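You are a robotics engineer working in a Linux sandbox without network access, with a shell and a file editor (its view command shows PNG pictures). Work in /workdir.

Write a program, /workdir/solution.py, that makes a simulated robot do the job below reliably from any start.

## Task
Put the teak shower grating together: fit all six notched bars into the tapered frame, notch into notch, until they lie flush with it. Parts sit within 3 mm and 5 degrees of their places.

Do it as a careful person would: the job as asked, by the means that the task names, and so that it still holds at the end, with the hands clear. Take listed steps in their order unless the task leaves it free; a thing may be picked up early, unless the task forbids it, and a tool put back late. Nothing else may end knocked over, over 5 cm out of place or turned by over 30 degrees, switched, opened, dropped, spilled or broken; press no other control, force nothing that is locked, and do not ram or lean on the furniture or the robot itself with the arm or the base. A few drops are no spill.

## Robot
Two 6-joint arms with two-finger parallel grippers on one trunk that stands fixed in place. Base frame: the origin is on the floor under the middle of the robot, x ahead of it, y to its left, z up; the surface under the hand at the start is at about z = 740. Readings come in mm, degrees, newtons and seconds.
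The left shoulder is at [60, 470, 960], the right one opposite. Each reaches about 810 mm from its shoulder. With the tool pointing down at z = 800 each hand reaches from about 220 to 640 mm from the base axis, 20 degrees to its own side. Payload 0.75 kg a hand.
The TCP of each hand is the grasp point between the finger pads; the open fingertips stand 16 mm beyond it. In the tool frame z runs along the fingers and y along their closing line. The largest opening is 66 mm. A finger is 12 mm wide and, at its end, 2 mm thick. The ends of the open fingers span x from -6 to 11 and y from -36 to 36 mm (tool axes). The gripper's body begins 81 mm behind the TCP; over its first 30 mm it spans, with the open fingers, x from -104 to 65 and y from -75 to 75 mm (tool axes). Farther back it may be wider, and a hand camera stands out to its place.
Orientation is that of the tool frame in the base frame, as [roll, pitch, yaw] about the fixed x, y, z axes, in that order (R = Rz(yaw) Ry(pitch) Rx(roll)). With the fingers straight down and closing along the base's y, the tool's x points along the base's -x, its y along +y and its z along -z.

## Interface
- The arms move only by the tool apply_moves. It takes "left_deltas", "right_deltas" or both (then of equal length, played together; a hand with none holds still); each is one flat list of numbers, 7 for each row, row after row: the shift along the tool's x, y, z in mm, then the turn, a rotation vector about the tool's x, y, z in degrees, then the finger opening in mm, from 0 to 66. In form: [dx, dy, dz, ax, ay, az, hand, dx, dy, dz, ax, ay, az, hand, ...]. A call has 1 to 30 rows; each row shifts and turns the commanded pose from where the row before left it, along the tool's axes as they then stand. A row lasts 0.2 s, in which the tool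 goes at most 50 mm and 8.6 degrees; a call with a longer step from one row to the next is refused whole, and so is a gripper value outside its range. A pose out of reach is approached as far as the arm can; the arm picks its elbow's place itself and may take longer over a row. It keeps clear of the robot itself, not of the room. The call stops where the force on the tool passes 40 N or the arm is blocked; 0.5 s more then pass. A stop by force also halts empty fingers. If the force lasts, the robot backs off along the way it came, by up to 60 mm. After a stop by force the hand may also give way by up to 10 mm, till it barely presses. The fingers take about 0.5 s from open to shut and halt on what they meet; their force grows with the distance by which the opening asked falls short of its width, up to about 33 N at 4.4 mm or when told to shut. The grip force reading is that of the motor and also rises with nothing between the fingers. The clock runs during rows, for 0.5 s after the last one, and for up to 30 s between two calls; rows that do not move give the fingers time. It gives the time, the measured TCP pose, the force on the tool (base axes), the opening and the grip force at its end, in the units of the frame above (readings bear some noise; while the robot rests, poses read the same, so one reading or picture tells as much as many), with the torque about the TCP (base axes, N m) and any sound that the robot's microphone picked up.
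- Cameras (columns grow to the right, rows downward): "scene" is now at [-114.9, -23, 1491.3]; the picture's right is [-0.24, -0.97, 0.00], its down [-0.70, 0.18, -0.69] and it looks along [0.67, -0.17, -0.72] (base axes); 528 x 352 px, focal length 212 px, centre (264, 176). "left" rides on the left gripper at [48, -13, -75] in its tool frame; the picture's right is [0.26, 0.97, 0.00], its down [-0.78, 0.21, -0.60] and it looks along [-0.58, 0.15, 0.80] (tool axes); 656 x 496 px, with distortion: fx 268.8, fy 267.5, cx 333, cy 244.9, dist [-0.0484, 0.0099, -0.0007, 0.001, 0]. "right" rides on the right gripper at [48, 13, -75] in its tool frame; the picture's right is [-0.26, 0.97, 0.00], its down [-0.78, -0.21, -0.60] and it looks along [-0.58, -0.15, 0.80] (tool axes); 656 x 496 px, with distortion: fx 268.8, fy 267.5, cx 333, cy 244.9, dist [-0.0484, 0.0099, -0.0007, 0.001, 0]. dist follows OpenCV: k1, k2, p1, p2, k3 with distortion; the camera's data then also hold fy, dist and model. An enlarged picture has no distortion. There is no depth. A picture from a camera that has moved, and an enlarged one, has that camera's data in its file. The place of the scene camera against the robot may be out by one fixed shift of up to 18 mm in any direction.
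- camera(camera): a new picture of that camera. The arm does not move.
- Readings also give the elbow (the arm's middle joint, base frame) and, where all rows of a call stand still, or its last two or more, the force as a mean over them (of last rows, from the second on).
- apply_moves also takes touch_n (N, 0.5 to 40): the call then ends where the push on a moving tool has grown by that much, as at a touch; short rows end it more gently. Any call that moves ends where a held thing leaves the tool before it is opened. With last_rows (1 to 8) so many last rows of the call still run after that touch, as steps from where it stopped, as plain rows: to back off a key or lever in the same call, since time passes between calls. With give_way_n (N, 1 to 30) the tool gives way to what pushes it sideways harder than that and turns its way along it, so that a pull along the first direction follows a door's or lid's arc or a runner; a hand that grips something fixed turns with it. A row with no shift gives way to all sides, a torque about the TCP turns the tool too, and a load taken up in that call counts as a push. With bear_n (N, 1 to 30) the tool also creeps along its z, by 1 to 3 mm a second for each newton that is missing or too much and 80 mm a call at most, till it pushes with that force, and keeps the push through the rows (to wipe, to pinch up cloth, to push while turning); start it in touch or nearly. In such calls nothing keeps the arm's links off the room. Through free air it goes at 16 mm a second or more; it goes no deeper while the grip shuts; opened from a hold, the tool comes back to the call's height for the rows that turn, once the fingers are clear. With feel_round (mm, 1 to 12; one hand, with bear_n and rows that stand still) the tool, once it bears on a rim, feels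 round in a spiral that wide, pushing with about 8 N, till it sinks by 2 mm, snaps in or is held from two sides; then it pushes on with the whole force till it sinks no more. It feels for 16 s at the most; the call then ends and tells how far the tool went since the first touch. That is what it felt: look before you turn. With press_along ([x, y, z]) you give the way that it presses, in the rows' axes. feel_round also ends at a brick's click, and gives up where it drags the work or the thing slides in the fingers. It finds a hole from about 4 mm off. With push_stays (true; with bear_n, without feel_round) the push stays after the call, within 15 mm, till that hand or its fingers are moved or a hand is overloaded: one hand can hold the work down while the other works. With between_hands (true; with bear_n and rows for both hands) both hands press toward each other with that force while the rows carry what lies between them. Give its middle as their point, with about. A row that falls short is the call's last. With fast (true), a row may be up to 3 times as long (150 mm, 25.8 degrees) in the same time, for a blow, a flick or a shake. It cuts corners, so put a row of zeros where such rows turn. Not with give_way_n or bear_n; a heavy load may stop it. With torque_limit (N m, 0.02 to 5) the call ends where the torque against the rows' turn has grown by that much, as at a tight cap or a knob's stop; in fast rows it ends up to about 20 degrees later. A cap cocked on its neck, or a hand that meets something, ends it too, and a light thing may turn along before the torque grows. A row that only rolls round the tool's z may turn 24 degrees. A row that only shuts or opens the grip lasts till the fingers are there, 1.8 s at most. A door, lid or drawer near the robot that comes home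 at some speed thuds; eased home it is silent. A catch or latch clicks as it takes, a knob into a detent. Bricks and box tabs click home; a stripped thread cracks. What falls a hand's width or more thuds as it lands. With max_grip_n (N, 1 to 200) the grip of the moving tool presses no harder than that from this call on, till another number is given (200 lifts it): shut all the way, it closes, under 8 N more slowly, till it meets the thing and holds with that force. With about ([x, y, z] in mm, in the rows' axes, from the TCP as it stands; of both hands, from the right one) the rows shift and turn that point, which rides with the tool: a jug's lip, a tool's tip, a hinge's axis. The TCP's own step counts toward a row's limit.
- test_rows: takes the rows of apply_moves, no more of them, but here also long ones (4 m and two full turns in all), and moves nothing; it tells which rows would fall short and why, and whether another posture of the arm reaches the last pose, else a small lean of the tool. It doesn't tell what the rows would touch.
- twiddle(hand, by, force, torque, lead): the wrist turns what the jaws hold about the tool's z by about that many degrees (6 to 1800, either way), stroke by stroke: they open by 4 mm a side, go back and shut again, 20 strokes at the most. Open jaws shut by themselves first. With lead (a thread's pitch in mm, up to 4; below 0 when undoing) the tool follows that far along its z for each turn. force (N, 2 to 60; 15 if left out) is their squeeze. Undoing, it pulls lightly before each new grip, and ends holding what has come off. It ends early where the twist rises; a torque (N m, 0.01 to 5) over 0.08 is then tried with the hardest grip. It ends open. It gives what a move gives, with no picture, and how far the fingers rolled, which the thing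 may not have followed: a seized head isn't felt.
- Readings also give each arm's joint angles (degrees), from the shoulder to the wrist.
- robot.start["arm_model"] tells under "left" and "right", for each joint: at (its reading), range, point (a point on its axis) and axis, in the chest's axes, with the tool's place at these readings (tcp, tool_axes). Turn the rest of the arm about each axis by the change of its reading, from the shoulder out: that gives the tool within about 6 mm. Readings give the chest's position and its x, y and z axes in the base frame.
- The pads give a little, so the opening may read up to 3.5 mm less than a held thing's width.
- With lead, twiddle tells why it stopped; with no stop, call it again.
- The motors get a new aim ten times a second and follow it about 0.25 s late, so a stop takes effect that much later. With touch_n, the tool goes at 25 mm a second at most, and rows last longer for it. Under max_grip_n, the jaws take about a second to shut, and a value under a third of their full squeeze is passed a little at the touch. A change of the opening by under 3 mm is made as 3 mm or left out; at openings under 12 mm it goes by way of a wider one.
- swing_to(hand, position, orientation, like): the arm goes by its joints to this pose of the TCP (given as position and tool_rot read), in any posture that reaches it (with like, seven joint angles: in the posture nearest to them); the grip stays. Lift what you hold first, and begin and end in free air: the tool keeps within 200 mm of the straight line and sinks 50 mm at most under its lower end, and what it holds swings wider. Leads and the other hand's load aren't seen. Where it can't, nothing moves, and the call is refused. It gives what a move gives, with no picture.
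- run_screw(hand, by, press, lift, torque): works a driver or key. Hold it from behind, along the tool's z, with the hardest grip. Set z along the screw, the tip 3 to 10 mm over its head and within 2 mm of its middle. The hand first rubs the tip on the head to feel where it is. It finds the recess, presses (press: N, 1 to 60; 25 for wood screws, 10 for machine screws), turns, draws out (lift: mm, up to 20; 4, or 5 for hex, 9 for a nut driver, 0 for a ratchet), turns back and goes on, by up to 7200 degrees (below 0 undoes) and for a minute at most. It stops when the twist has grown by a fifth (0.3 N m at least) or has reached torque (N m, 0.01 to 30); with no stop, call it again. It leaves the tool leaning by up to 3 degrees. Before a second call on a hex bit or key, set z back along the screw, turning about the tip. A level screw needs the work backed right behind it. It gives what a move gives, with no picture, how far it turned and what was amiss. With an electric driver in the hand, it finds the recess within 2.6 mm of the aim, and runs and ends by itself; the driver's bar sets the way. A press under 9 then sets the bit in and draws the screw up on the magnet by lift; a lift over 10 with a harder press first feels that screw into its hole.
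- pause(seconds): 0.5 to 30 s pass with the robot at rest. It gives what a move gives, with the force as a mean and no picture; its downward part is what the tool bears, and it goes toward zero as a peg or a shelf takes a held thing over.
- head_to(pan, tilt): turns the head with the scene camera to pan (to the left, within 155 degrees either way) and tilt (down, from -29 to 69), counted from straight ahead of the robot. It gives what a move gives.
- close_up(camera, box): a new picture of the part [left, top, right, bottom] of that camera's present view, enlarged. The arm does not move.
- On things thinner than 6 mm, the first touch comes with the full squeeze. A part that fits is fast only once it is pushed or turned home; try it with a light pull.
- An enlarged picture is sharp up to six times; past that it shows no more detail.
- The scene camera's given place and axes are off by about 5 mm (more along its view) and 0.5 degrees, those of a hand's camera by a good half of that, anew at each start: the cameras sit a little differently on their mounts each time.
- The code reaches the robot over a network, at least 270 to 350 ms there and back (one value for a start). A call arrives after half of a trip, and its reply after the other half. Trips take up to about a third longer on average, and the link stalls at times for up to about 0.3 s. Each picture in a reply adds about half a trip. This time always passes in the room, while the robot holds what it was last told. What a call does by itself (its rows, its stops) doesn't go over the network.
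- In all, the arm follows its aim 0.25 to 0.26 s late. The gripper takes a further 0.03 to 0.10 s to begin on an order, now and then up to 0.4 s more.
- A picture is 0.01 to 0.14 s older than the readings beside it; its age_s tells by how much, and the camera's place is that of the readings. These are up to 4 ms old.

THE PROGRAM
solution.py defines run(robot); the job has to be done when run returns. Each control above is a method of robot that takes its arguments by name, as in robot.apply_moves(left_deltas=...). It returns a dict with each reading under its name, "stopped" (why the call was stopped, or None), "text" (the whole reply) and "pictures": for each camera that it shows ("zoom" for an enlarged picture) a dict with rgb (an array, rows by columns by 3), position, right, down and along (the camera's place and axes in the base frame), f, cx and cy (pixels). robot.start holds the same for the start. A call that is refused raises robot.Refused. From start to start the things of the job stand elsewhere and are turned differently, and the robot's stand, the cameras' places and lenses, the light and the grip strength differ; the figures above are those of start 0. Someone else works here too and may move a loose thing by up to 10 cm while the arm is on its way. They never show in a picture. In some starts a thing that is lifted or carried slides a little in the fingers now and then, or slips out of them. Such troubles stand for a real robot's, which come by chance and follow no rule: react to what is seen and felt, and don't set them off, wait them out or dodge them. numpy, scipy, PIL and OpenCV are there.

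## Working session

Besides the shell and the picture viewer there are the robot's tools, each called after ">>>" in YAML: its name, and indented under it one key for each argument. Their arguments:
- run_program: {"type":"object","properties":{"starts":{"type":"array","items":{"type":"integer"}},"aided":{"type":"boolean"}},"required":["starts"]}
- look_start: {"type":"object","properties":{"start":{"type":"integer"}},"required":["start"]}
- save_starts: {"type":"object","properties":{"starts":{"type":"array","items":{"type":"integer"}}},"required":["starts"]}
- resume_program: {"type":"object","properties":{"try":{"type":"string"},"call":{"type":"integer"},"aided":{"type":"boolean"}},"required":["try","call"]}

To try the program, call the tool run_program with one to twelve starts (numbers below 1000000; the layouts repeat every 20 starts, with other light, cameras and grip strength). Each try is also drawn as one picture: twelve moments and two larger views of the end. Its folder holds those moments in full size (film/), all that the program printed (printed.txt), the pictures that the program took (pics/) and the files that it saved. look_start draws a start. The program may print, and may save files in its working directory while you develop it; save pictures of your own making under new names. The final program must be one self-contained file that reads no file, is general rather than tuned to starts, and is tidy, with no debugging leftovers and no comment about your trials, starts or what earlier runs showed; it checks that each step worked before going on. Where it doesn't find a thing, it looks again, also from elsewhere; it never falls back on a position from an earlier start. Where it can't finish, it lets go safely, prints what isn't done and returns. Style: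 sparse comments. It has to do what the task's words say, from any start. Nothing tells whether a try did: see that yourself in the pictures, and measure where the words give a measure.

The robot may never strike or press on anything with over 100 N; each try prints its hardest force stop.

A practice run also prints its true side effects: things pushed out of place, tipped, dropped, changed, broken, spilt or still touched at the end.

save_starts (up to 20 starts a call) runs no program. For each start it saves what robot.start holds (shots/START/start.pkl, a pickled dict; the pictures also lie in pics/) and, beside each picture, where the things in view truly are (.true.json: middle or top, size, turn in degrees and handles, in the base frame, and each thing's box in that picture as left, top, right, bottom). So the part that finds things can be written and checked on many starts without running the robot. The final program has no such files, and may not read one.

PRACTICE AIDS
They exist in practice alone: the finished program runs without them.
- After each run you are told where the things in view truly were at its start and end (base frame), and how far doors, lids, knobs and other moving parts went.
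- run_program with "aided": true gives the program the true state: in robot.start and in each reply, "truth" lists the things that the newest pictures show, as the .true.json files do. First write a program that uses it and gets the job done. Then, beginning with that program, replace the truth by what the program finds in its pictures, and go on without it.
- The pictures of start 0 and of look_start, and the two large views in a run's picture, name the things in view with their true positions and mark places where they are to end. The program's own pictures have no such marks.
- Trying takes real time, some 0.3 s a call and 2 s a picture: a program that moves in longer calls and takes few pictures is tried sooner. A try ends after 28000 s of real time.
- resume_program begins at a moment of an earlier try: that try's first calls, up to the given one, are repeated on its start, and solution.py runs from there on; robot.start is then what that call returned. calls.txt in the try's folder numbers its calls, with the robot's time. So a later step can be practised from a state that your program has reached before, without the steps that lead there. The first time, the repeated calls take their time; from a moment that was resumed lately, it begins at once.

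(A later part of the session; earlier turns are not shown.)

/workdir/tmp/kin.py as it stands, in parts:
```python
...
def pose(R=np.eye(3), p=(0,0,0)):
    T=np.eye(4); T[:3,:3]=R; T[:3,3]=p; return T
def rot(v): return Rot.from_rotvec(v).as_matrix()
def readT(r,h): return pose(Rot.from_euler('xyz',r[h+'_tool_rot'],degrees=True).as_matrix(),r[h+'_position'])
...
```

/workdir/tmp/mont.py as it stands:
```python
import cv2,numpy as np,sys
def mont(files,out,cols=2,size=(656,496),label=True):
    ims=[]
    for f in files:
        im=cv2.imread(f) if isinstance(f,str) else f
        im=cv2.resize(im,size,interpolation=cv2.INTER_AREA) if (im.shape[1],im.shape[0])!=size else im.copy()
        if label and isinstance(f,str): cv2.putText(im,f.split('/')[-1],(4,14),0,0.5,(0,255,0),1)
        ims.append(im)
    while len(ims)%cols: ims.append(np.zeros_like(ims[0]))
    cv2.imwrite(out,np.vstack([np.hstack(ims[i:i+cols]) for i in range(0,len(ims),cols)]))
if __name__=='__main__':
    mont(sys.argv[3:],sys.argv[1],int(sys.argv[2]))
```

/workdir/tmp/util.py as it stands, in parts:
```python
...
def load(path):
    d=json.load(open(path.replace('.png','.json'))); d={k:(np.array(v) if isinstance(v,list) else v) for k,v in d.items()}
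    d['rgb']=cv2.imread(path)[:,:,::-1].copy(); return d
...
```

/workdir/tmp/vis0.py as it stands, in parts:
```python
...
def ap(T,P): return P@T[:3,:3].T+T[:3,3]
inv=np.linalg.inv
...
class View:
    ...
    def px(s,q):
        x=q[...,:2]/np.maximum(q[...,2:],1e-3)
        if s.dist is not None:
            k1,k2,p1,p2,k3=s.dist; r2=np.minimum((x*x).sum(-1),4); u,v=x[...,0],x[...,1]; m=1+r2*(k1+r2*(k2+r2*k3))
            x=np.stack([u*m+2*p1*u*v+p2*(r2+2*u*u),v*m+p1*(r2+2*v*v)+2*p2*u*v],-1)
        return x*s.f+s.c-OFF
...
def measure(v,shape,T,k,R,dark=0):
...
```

View /workdir/tmp/a.png

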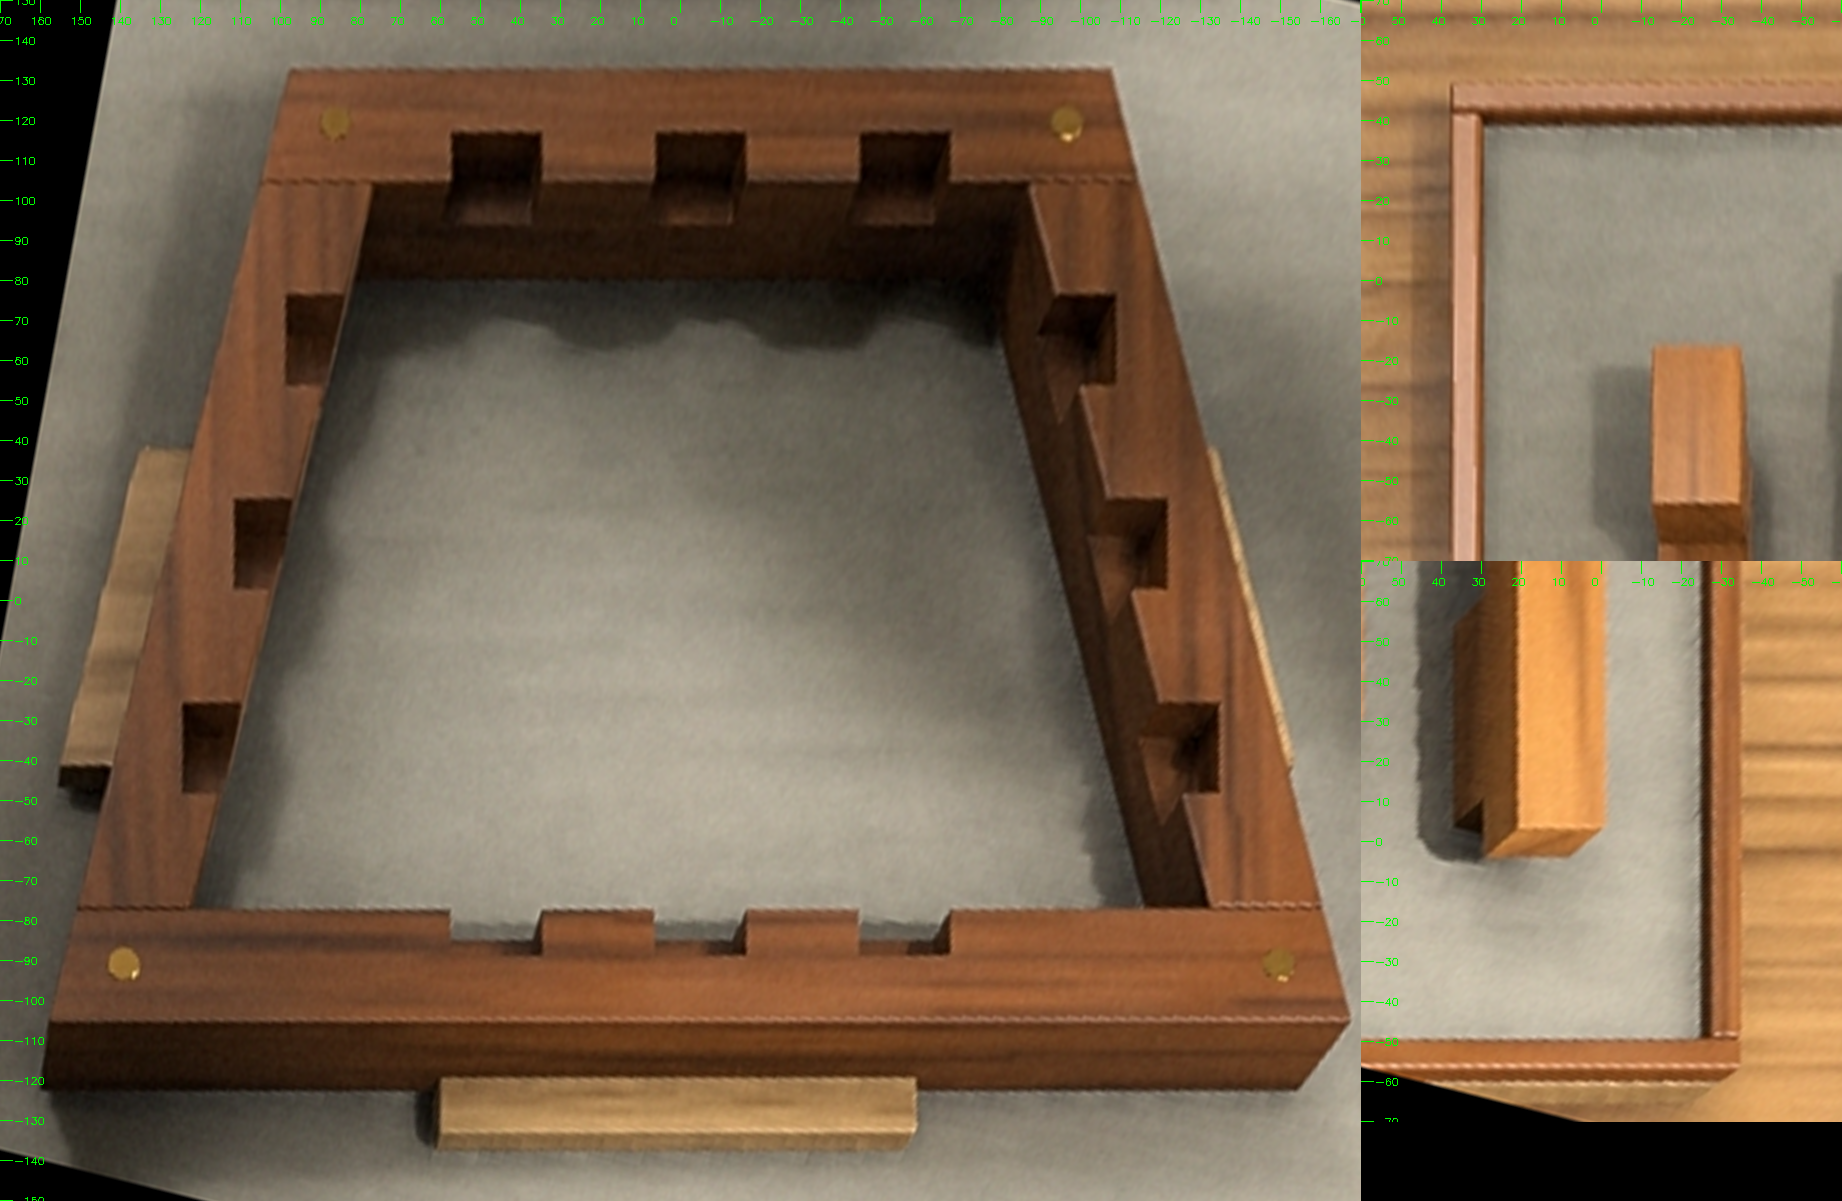

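```bash
cd /workdir; cat > tmp/t4.py <<'EOF'
import sys; sys.path.insert(0,'tmp')
import vis0,pickle
from vis0 import *
from kin import readT
from util import load
from mont import mont
from scipy.optimize import least_squares
np.set_printoptions(suppress=True,linewidth=200,precision=2)
vis0.OFF=.5
data=[]
for s in range(20):
    st=pickle.load(open(f'shots/{s}/start.pkl','rb'))
    for h in ('left','right'):
        v=View(st['pictures'][h]); M=inv(readT(st,h))@v.T
        data.append((v,M,st[h+'_finger_gap'],len(data)))
print(np.mean([d[1] for d in data[::2]],0).round(4).tolist()); print(np.mean([d[1] for d in data[1::2]],0).round(4).tolist())
print(np.std([d[1] for d in data[::2]],0))
Mr=data[1][1]
for n,g in (('010_zoom',66),('015_zoom',44),('020_zoom',22),('009_right',66),('014_right',44),('019_right',22)):
    data.append((View(load(f'runs/006_start0/pics/{n}.png')),Mr,g,1))
# triangulate
vz=[d[0] for d in data[40:43]]
pts={'A':[(1,[(506,123),(429,143),(354,160)]),(-1,[(81,228),(146,213),(213,196)])],'B':[(1,[(508,185),(436,204),(365,217)]),(-1,[(107,278),(168,265),(232,249)])],'D':[(1,[(514,120),(440,139),(364,158)]),(-1,[(72,230),(137,214),(203,198)])]}
def res(x):
    o=[]
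    for i,k in enumerate(pts):
        for sg,uv in pts[k]:
            for v,g,u in zip(vz,(66,44,22),uv):
                P=x[3*i:3*i+3]+[0,g/2,0]; P[1]*=sg; o.append(v.px(ap(inv(Mr),P-[0,x[9],0]))-u)
    return np.concatenate(o)
s=least_squares(res,[6,0,16,-6,0,16,6,2,16,0]); print(s.x,abs(s.fun).max())
def segs(x):
    A=[x[0],x[1],x[2]];B=[x[3],x[4],x[5]];C=[x[6],x[7],-30];D=[x[8],x[9],x[2]];E=[x[10],x[11],-15]
    return [(A,B),(B,C),(D,E)]
def samples(x,g):
    P=[];T=[]
    for sg in (1,-1):
        for a,b in segs(x):
            a=(np.array(a)+[0,g/2,0])*[1,sg,1]; b=(np.array(b)+[0,g/2,0])*[1,sg,1]
            t=np.linspace(.15,.85,12)[:,None]; P.append(a+t*(b-a)); T+=[(b-a)/np.linalg.norm(b-a)]*12
    return np.concatenate(P),np.array(T)
x=s.x; x0=np.array([x[0],0,x[2],x[3],0,x[5],-15,0,x[6],2.5,22,14])
class S: pass
cam=np.zeros((40,6))
def camT(M,c): return inv(pose(p=c[:3])@M@pose(rot(c[3:]/100)))
for R in (30,20,14,10,6,4,3,2):
    obs=[]
    for v,M,g,i in data:
        sh=S(); sh.P,sh.T=samples(x0,g); obs.append(measure(v,sh,camT(M,cam[i]),np.arange(len(sh.P)),R))
    def res(z):
        c=z[12:].reshape(40,6); o=[(c/[3,3,3,.5,.5,.5]).ravel()*R/10]
        for (v,M,g,i),(m,n,w,_) in zip(data,obs):
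            o.append(((m-v.px(ap(camT(M,c[i]),samples(z[:12],g)[0])))*n).sum(1)*w*(.3 if v.dist is not None else .5))
        return np.r_[np.concatenate(o),z[1]*10,z[4]*10,z[7]*3,(z[2]-z[5])*3]
    from scipy.sparse import lil_matrix
    n=len(res(np.r_[x0,cam.ravel()])); Sp=lil_matrix((n,252)); Sp[240:,:12]=1
    for j in range(240): Sp[j,12+j]=1
    for k,d in enumerate(data): Sp[240+72*k:312+72*k,12+6*d[3]:18+6*d[3]]=1
    s=least_squares(res,np.r_[x0,cam.ravel()],loss='soft_l1',f_scale=R/15,jac_sparsity=Sp,max_nfev=15); x0=s.x[:12]; cam=s.x[12:].reshape(40,6)
    print(R,x0,cam.mean(0),cam.std(0),np.median(abs(s.fun[240:])))
print(cam[:10])
ims=[]
for v,M,g,i in data[:6]+data[40:]:
    im=v.rgb[:,:,::-1].copy()
    for u in v.px(ap(camT(M,cam[i]),samples(x0,g)[0])): cv2.circle(im,tuple(np.round(u).astype(int)),1,(0,255,0),-1)
    ims.append(im)
mont(ims,'tmp/a.png',4,(492,372))
EOF
time python3 tmp/t4.py
```

```text
[[0.2559, -0.7756, -0.577, 48.217], [0.9667, 0.2055, 0.1525, -12.8253], [0.0002, -0.5968, 0.8024, -75.3012], [0.0, 0.0, 0.0, 1.0]]
[[-0.2563, -0.7757, -0.5768, 48.2313], [0.9666, -0.2057, -0.1529, 12.7094], [-0.0, -0.5967, 0.8025, -74.3751], [0.0, 0.0, 0.0, 1.0]]
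[[0.   0.   0.   0.65]
 [0.   0.   0.   0.46]
 [0.   0.   0.   0.16]
 [0.   0.   0.   0.  ]]
[11.75  0.14 13.33  2.26 -0.05 12.78 11.8   1.64 13.45 -2.46] 2.200682310746714
30 [ 23.58   0.    15.37  -0.91  -0.05  15.55 -16.42   3.91   7.65  13.43  14.82  22.14] [-0.31  0.02  0.07  0.   -0.    0.  ] [2.48 1.95 2.22 0.03 0.05 0.17] 0.2607021648632278
20 [159.3   -0.56  15.4   -1.44   0.14  13.8  -16.79   4.32   9.23  -0.07  15.28  13.98] [-0.31  0.08  0.02 -0.   -0.03  0.17] [2.31 2.   2.54 0.19 0.17 0.59] 0.23715124424099282
14 [ 94.38  -0.02  14.7   -1.05   0.01  14.59 -16.84   4.32   9.01   2.44  15.04  15.2 ] [-0.25 -0.02  0.11  0.    0.    0.05] [2.48 2.11 2.53 0.05 0.07 0.36] 0.08121543410095236
10 [107.42  -0.02  14.35  -1.04   0.01  14.17 -16.79   4.32   9.09   2.47  15.1   14.94] [-0.23  0.01 -0.01  0.02 -0.02  0.1 ] [2.46 2.16 2.57 0.12 0.08 0.56] 0.09057819848948254
6 [ 95.78  -0.01  14.15  -1.09   0.02  14.08 -16.71   4.3    9.16   2.46  15.01  15.15] [-0.26  0.03 -0.04  0.06 -0.02  0.12] [2.55 2.16 2.63 0.44 0.09 0.51] 0.05673355131191485
4 [100.7   -0.    14.24  -1.16   0.01  14.22 -16.82   4.3    9.06   2.34  14.87  15.27] [-0.38  0.05 -0.12  0.1  -0.02  0.17] [2.6  2.16 2.69 0.65 0.14 0.47] 0.03916071211235013
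3 [ 86.72  -0.    14.48  -0.77   0.01  14.45 -16.44   4.29   9.32   2.3   15.24  15.14] [-0.04  0.03 -0.1   0.07 -0.    0.16] [2.55 2.15 2.81 0.45 0.16 0.41] 0.028226720836783816
2 [ 86.75   0.    14.44  -0.8   -0.    14.44 -16.5    4.31   9.28   2.29  15.2   15.12] [-0.05  0.03 -0.11  0.03 -0.01  0.17] [2.53 2.14 2.91 0.51 0.18 0.41] 0.022847104702986443
[[-0.18  0.72  1.47  0.17  0.08  0.81]
 [-2.58 -2.46  1.84 -0.27  0.26 -0.2 ]
 [-0.92 -6.57 -0.85 -0.25 -0.09 -0.22]
 [ 5.59  0.33 -7.52  0.11 -0.05  0.27]
 [ 0.51 -0.18  2.38 -0.6  -0.16 -0.56]
 [ 0.38  3.15 -0.84  0.12 -0.08  0.05]
 [-2.74 -1.1   3.76 -0.27  0.13  0.05]
 [ 0.69 -1.81 -2.44 -0.03 -0.11 -0.15]
 [ 0.56 -2.45 -3.41  0.12  0.04 -0.06]
 [-2.82  1.37  1.38  0.43 -0.07  0.36]]
real	0m19.217s
user	0m18.676s
sys	0m0.528s
```

View /workdir/tmp/a.png

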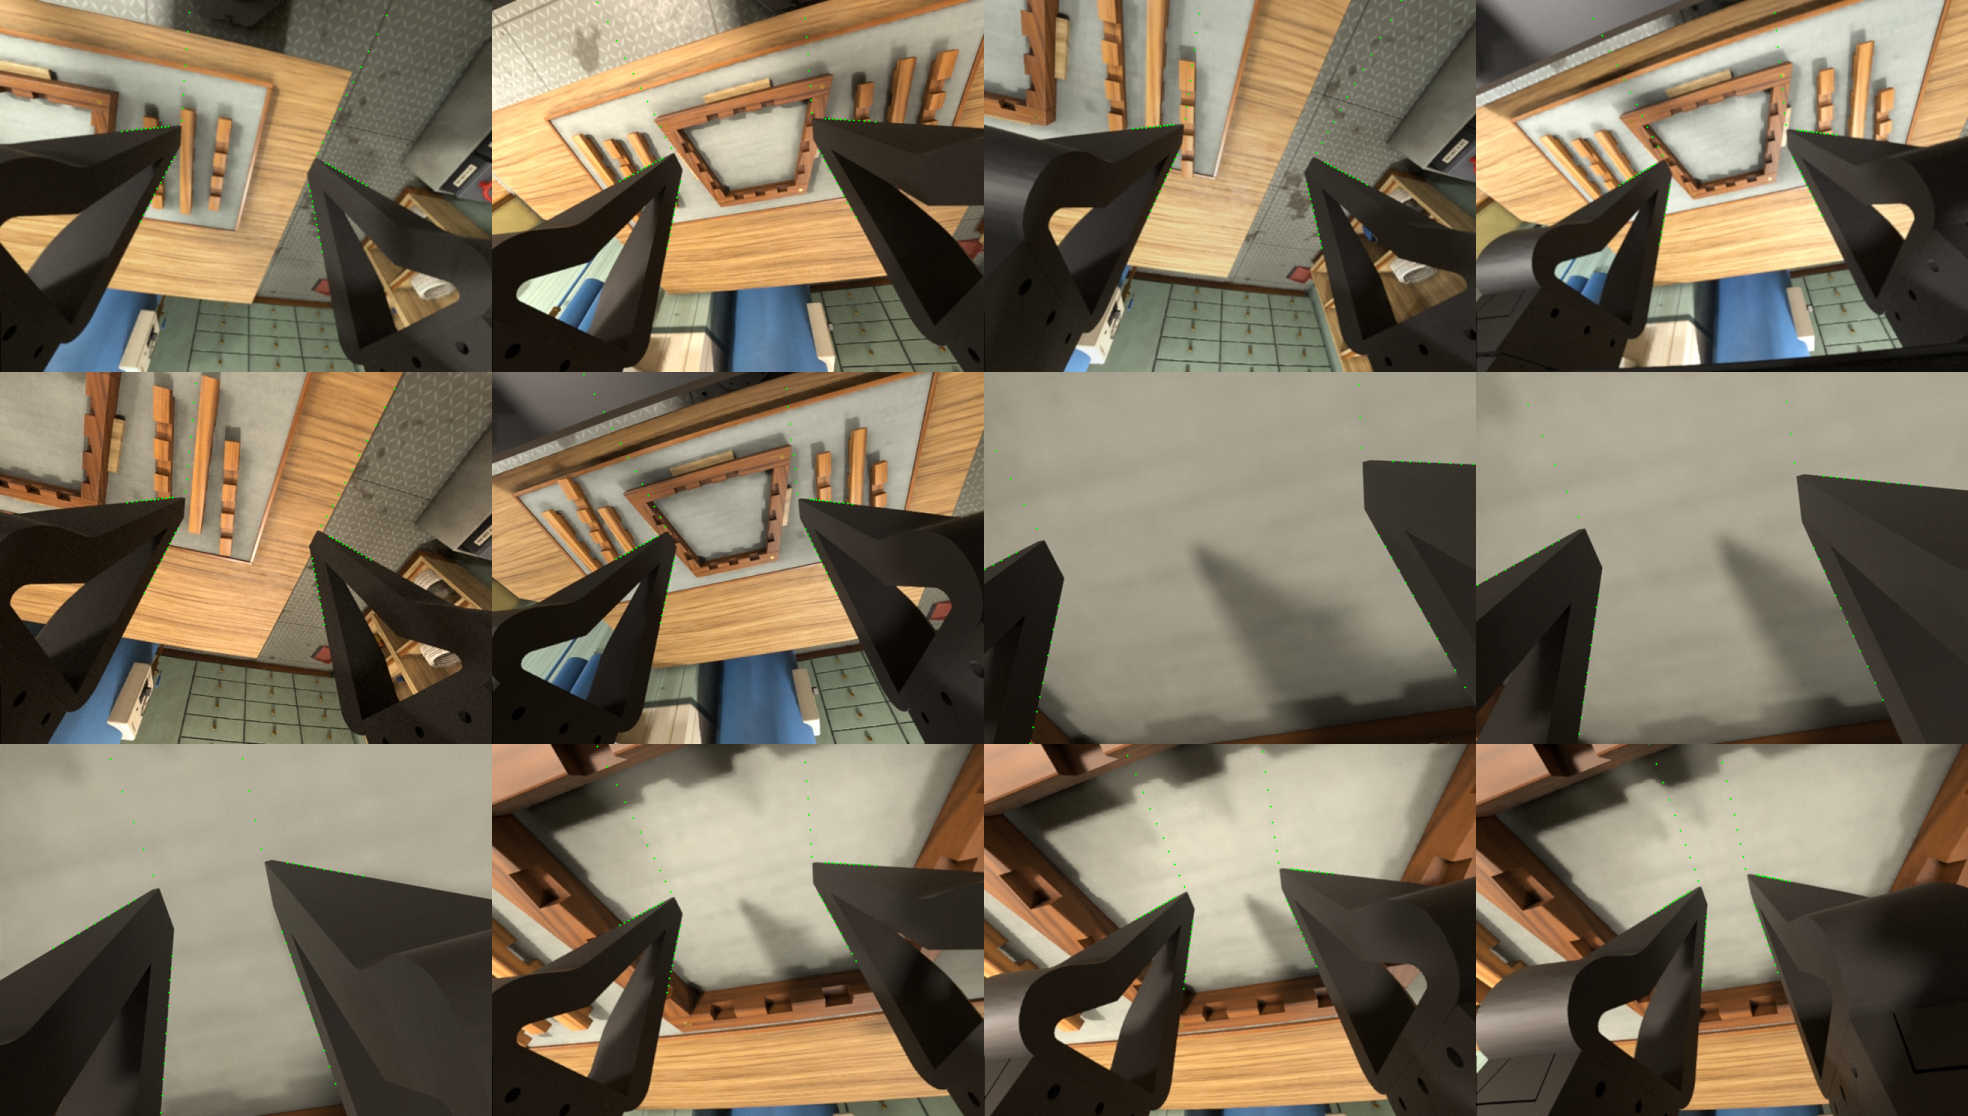

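```bash
cd /workdir; python3 - <<'EOF'
import sys; sys.path.insert(0,'tmp')
import vis0,pickle,json
from vis0 import *
from kin import readT
from util import load
from mont import mont
np.set_printoptions(suppress=True,linewidth=200,precision=2)
ims=[]
for s in range(20):
    st=pickle.load(open(f'shots/{s}/start.pkl','rb')); o=[]
    for c in ('scene','left','right'):
        a=st['pictures'][c]['rgb'].astype(np.float32); lr=np.log((a[...,0]+8)/(a[...,2]+8)); k=(a.max(2)>90)&(a.max(2)<250)
        h,e=np.histogram(lr[k],np.arange(-.3,1.5,.05)); o.append((round(float(np.median(lr[k&(lr>-.15)&(lr<.35)])),2),round(float(np.median(lr[k&(lr>.45)])),2),round(float((a.max(2)>252).mean()),2)))
        if c=='right' and s in (1,2,7,12,13,15): ims+= [st['pictures'][c]['rgb'][:,:,::-1],cv2.cvtColor((np.clip((lr-o[-1][0]-.08)/.35,0,1)*255).astype(np.uint8),8)]
    print(s,o)
mont(ims,'tmp/a.png',4,(492,372))
L=pickle.load(open('runs/006_start0/log.pkl','rb'))
for a,b in zip(L,L[1:]):
    if 'right_position' in a and 'right' in b['pictures']:
        M=inv(readT(a,'right'))@View(b['pictures']['right']).T; print(M[:3,3],np.degrees(Rot.from_matrix(M[:3,:3]).as_rotvec()),list(b.keys()))
EOF
```

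```text
0 [(0.18, 0.72, 0.02), (0.13, 0.62, 0.0), (0.16, 0.74, 0.06)]
1 [(0.03, 0.6, 0.06), (0.1, 0.62, 0.0), (0.06, 0.63, 0.06)]
2 [(0.13, 0.66, 0.0), (0.23, 0.76, 0.01), (0.12, 0.69, 0.0)]
3 [(0.07, 0.6, 0.0), (0.05, 0.59, 0.0), (0.09, 0.65, 0.01)]
4 [(0.18, 0.73, 0.02), (0.19, 0.74, 0.0), (0.09, 0.69, 0.0)]
5 [(0.17, 0.69, 0.0), (0.19, 0.72, 0.0), (0.15, 0.73, 0.0)]
6 [(0.28, 0.79, 0.0), (0.21, 0.74, 0.0), (0.12, 0.69, 0.0)]
7 [(0.12, 0.64, 0.0), (0.04, 0.59, 0.0), (0.13, 0.71, 0.0)]
8 [(0.05, 0.54, 0.0), (0.01, 0.58, 0.0), (0.02, 0.6, 0.06)]
9 [(0.14, 0.66, 0.0), (0.05, 0.62, 0.18), (0.05, 0.61, 0.0)]
10 [(0.23, 0.75, 0.0), (0.26, 0.78, 0.01), (0.14, 0.72, 0.0)]
11 [(0.16, 0.67, 0.0), (0.14, 0.64, 0.02), (0.16, 0.75, 0.11)]
12 [(0.1, 0.65, 0.08), (0.15, 0.65, 0.01), (0.13, 0.72, 0.08)]
13 [(0.25, 0.79, 0.0), (0.24, 0.74, 0.0), (0.15, 0.74, 0.0)]
14 [(0.16, 0.69, 0.02), (0.19, 0.7, 0.03), (0.19, 0.76, 0.0)]
15 [(0.13, 0.65, 0.0), (0.11, 0.63, 0.0), (0.13, 0.73, 0.05)]
16 [(0.12, 0.65, 0.03), (0.17, 0.69, 0.03), (0.08, 0.67, 0.0)]
17 [(0.15, 0.68, 0.0), (0.14, 0.66, 0.0), (0.07, 0.63, 0.0)]
18 [(0.13, 0.65, 0.0), (0.09, 0.62, 0.0), (0.12, 0.68, 0.0)]
19 [(0.02, 0.55, 0.0), (0.14, 0.64, 0.0), (0.07, 0.62, 0.03)]
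[ 48.93  13.41 -73.27] [-25.51 -33.44 100.75] ['stopped', 'text', 'taken', 'truth', 'pictures']
[ 48.53  12.69 -73.7 ] [-25.62 -33.33 100.79] ['stopped', 'text', 'taken', 'truth', 'pictures']
[ 48.96  13.09 -73.71] [-25.61 -33.4  100.78] ['stopped', 'text', 'taken', 'truth', 'pictures']
[ 48.79  13.29 -74.22] [-25.61 -33.45 100.76] ['stopped', 'text', 'taken', 'truth', 'pictures']
[ 48.53  13.52 -74.07] [-25.75 -33.47 100.79] ['stopped', 'text', 'taken', 'truth', 'pictures']
[ 48.5   13.22 -74.16] [-25.67 -33.39 100.78] ['stopped', 'text', 'taken', 'truth', 'pictures']
[ 48.52  12.8  -74.48] [-25.69 -33.35 100.77] ['stopped', 'text', 'taken', 'truth', 'pictures']
```

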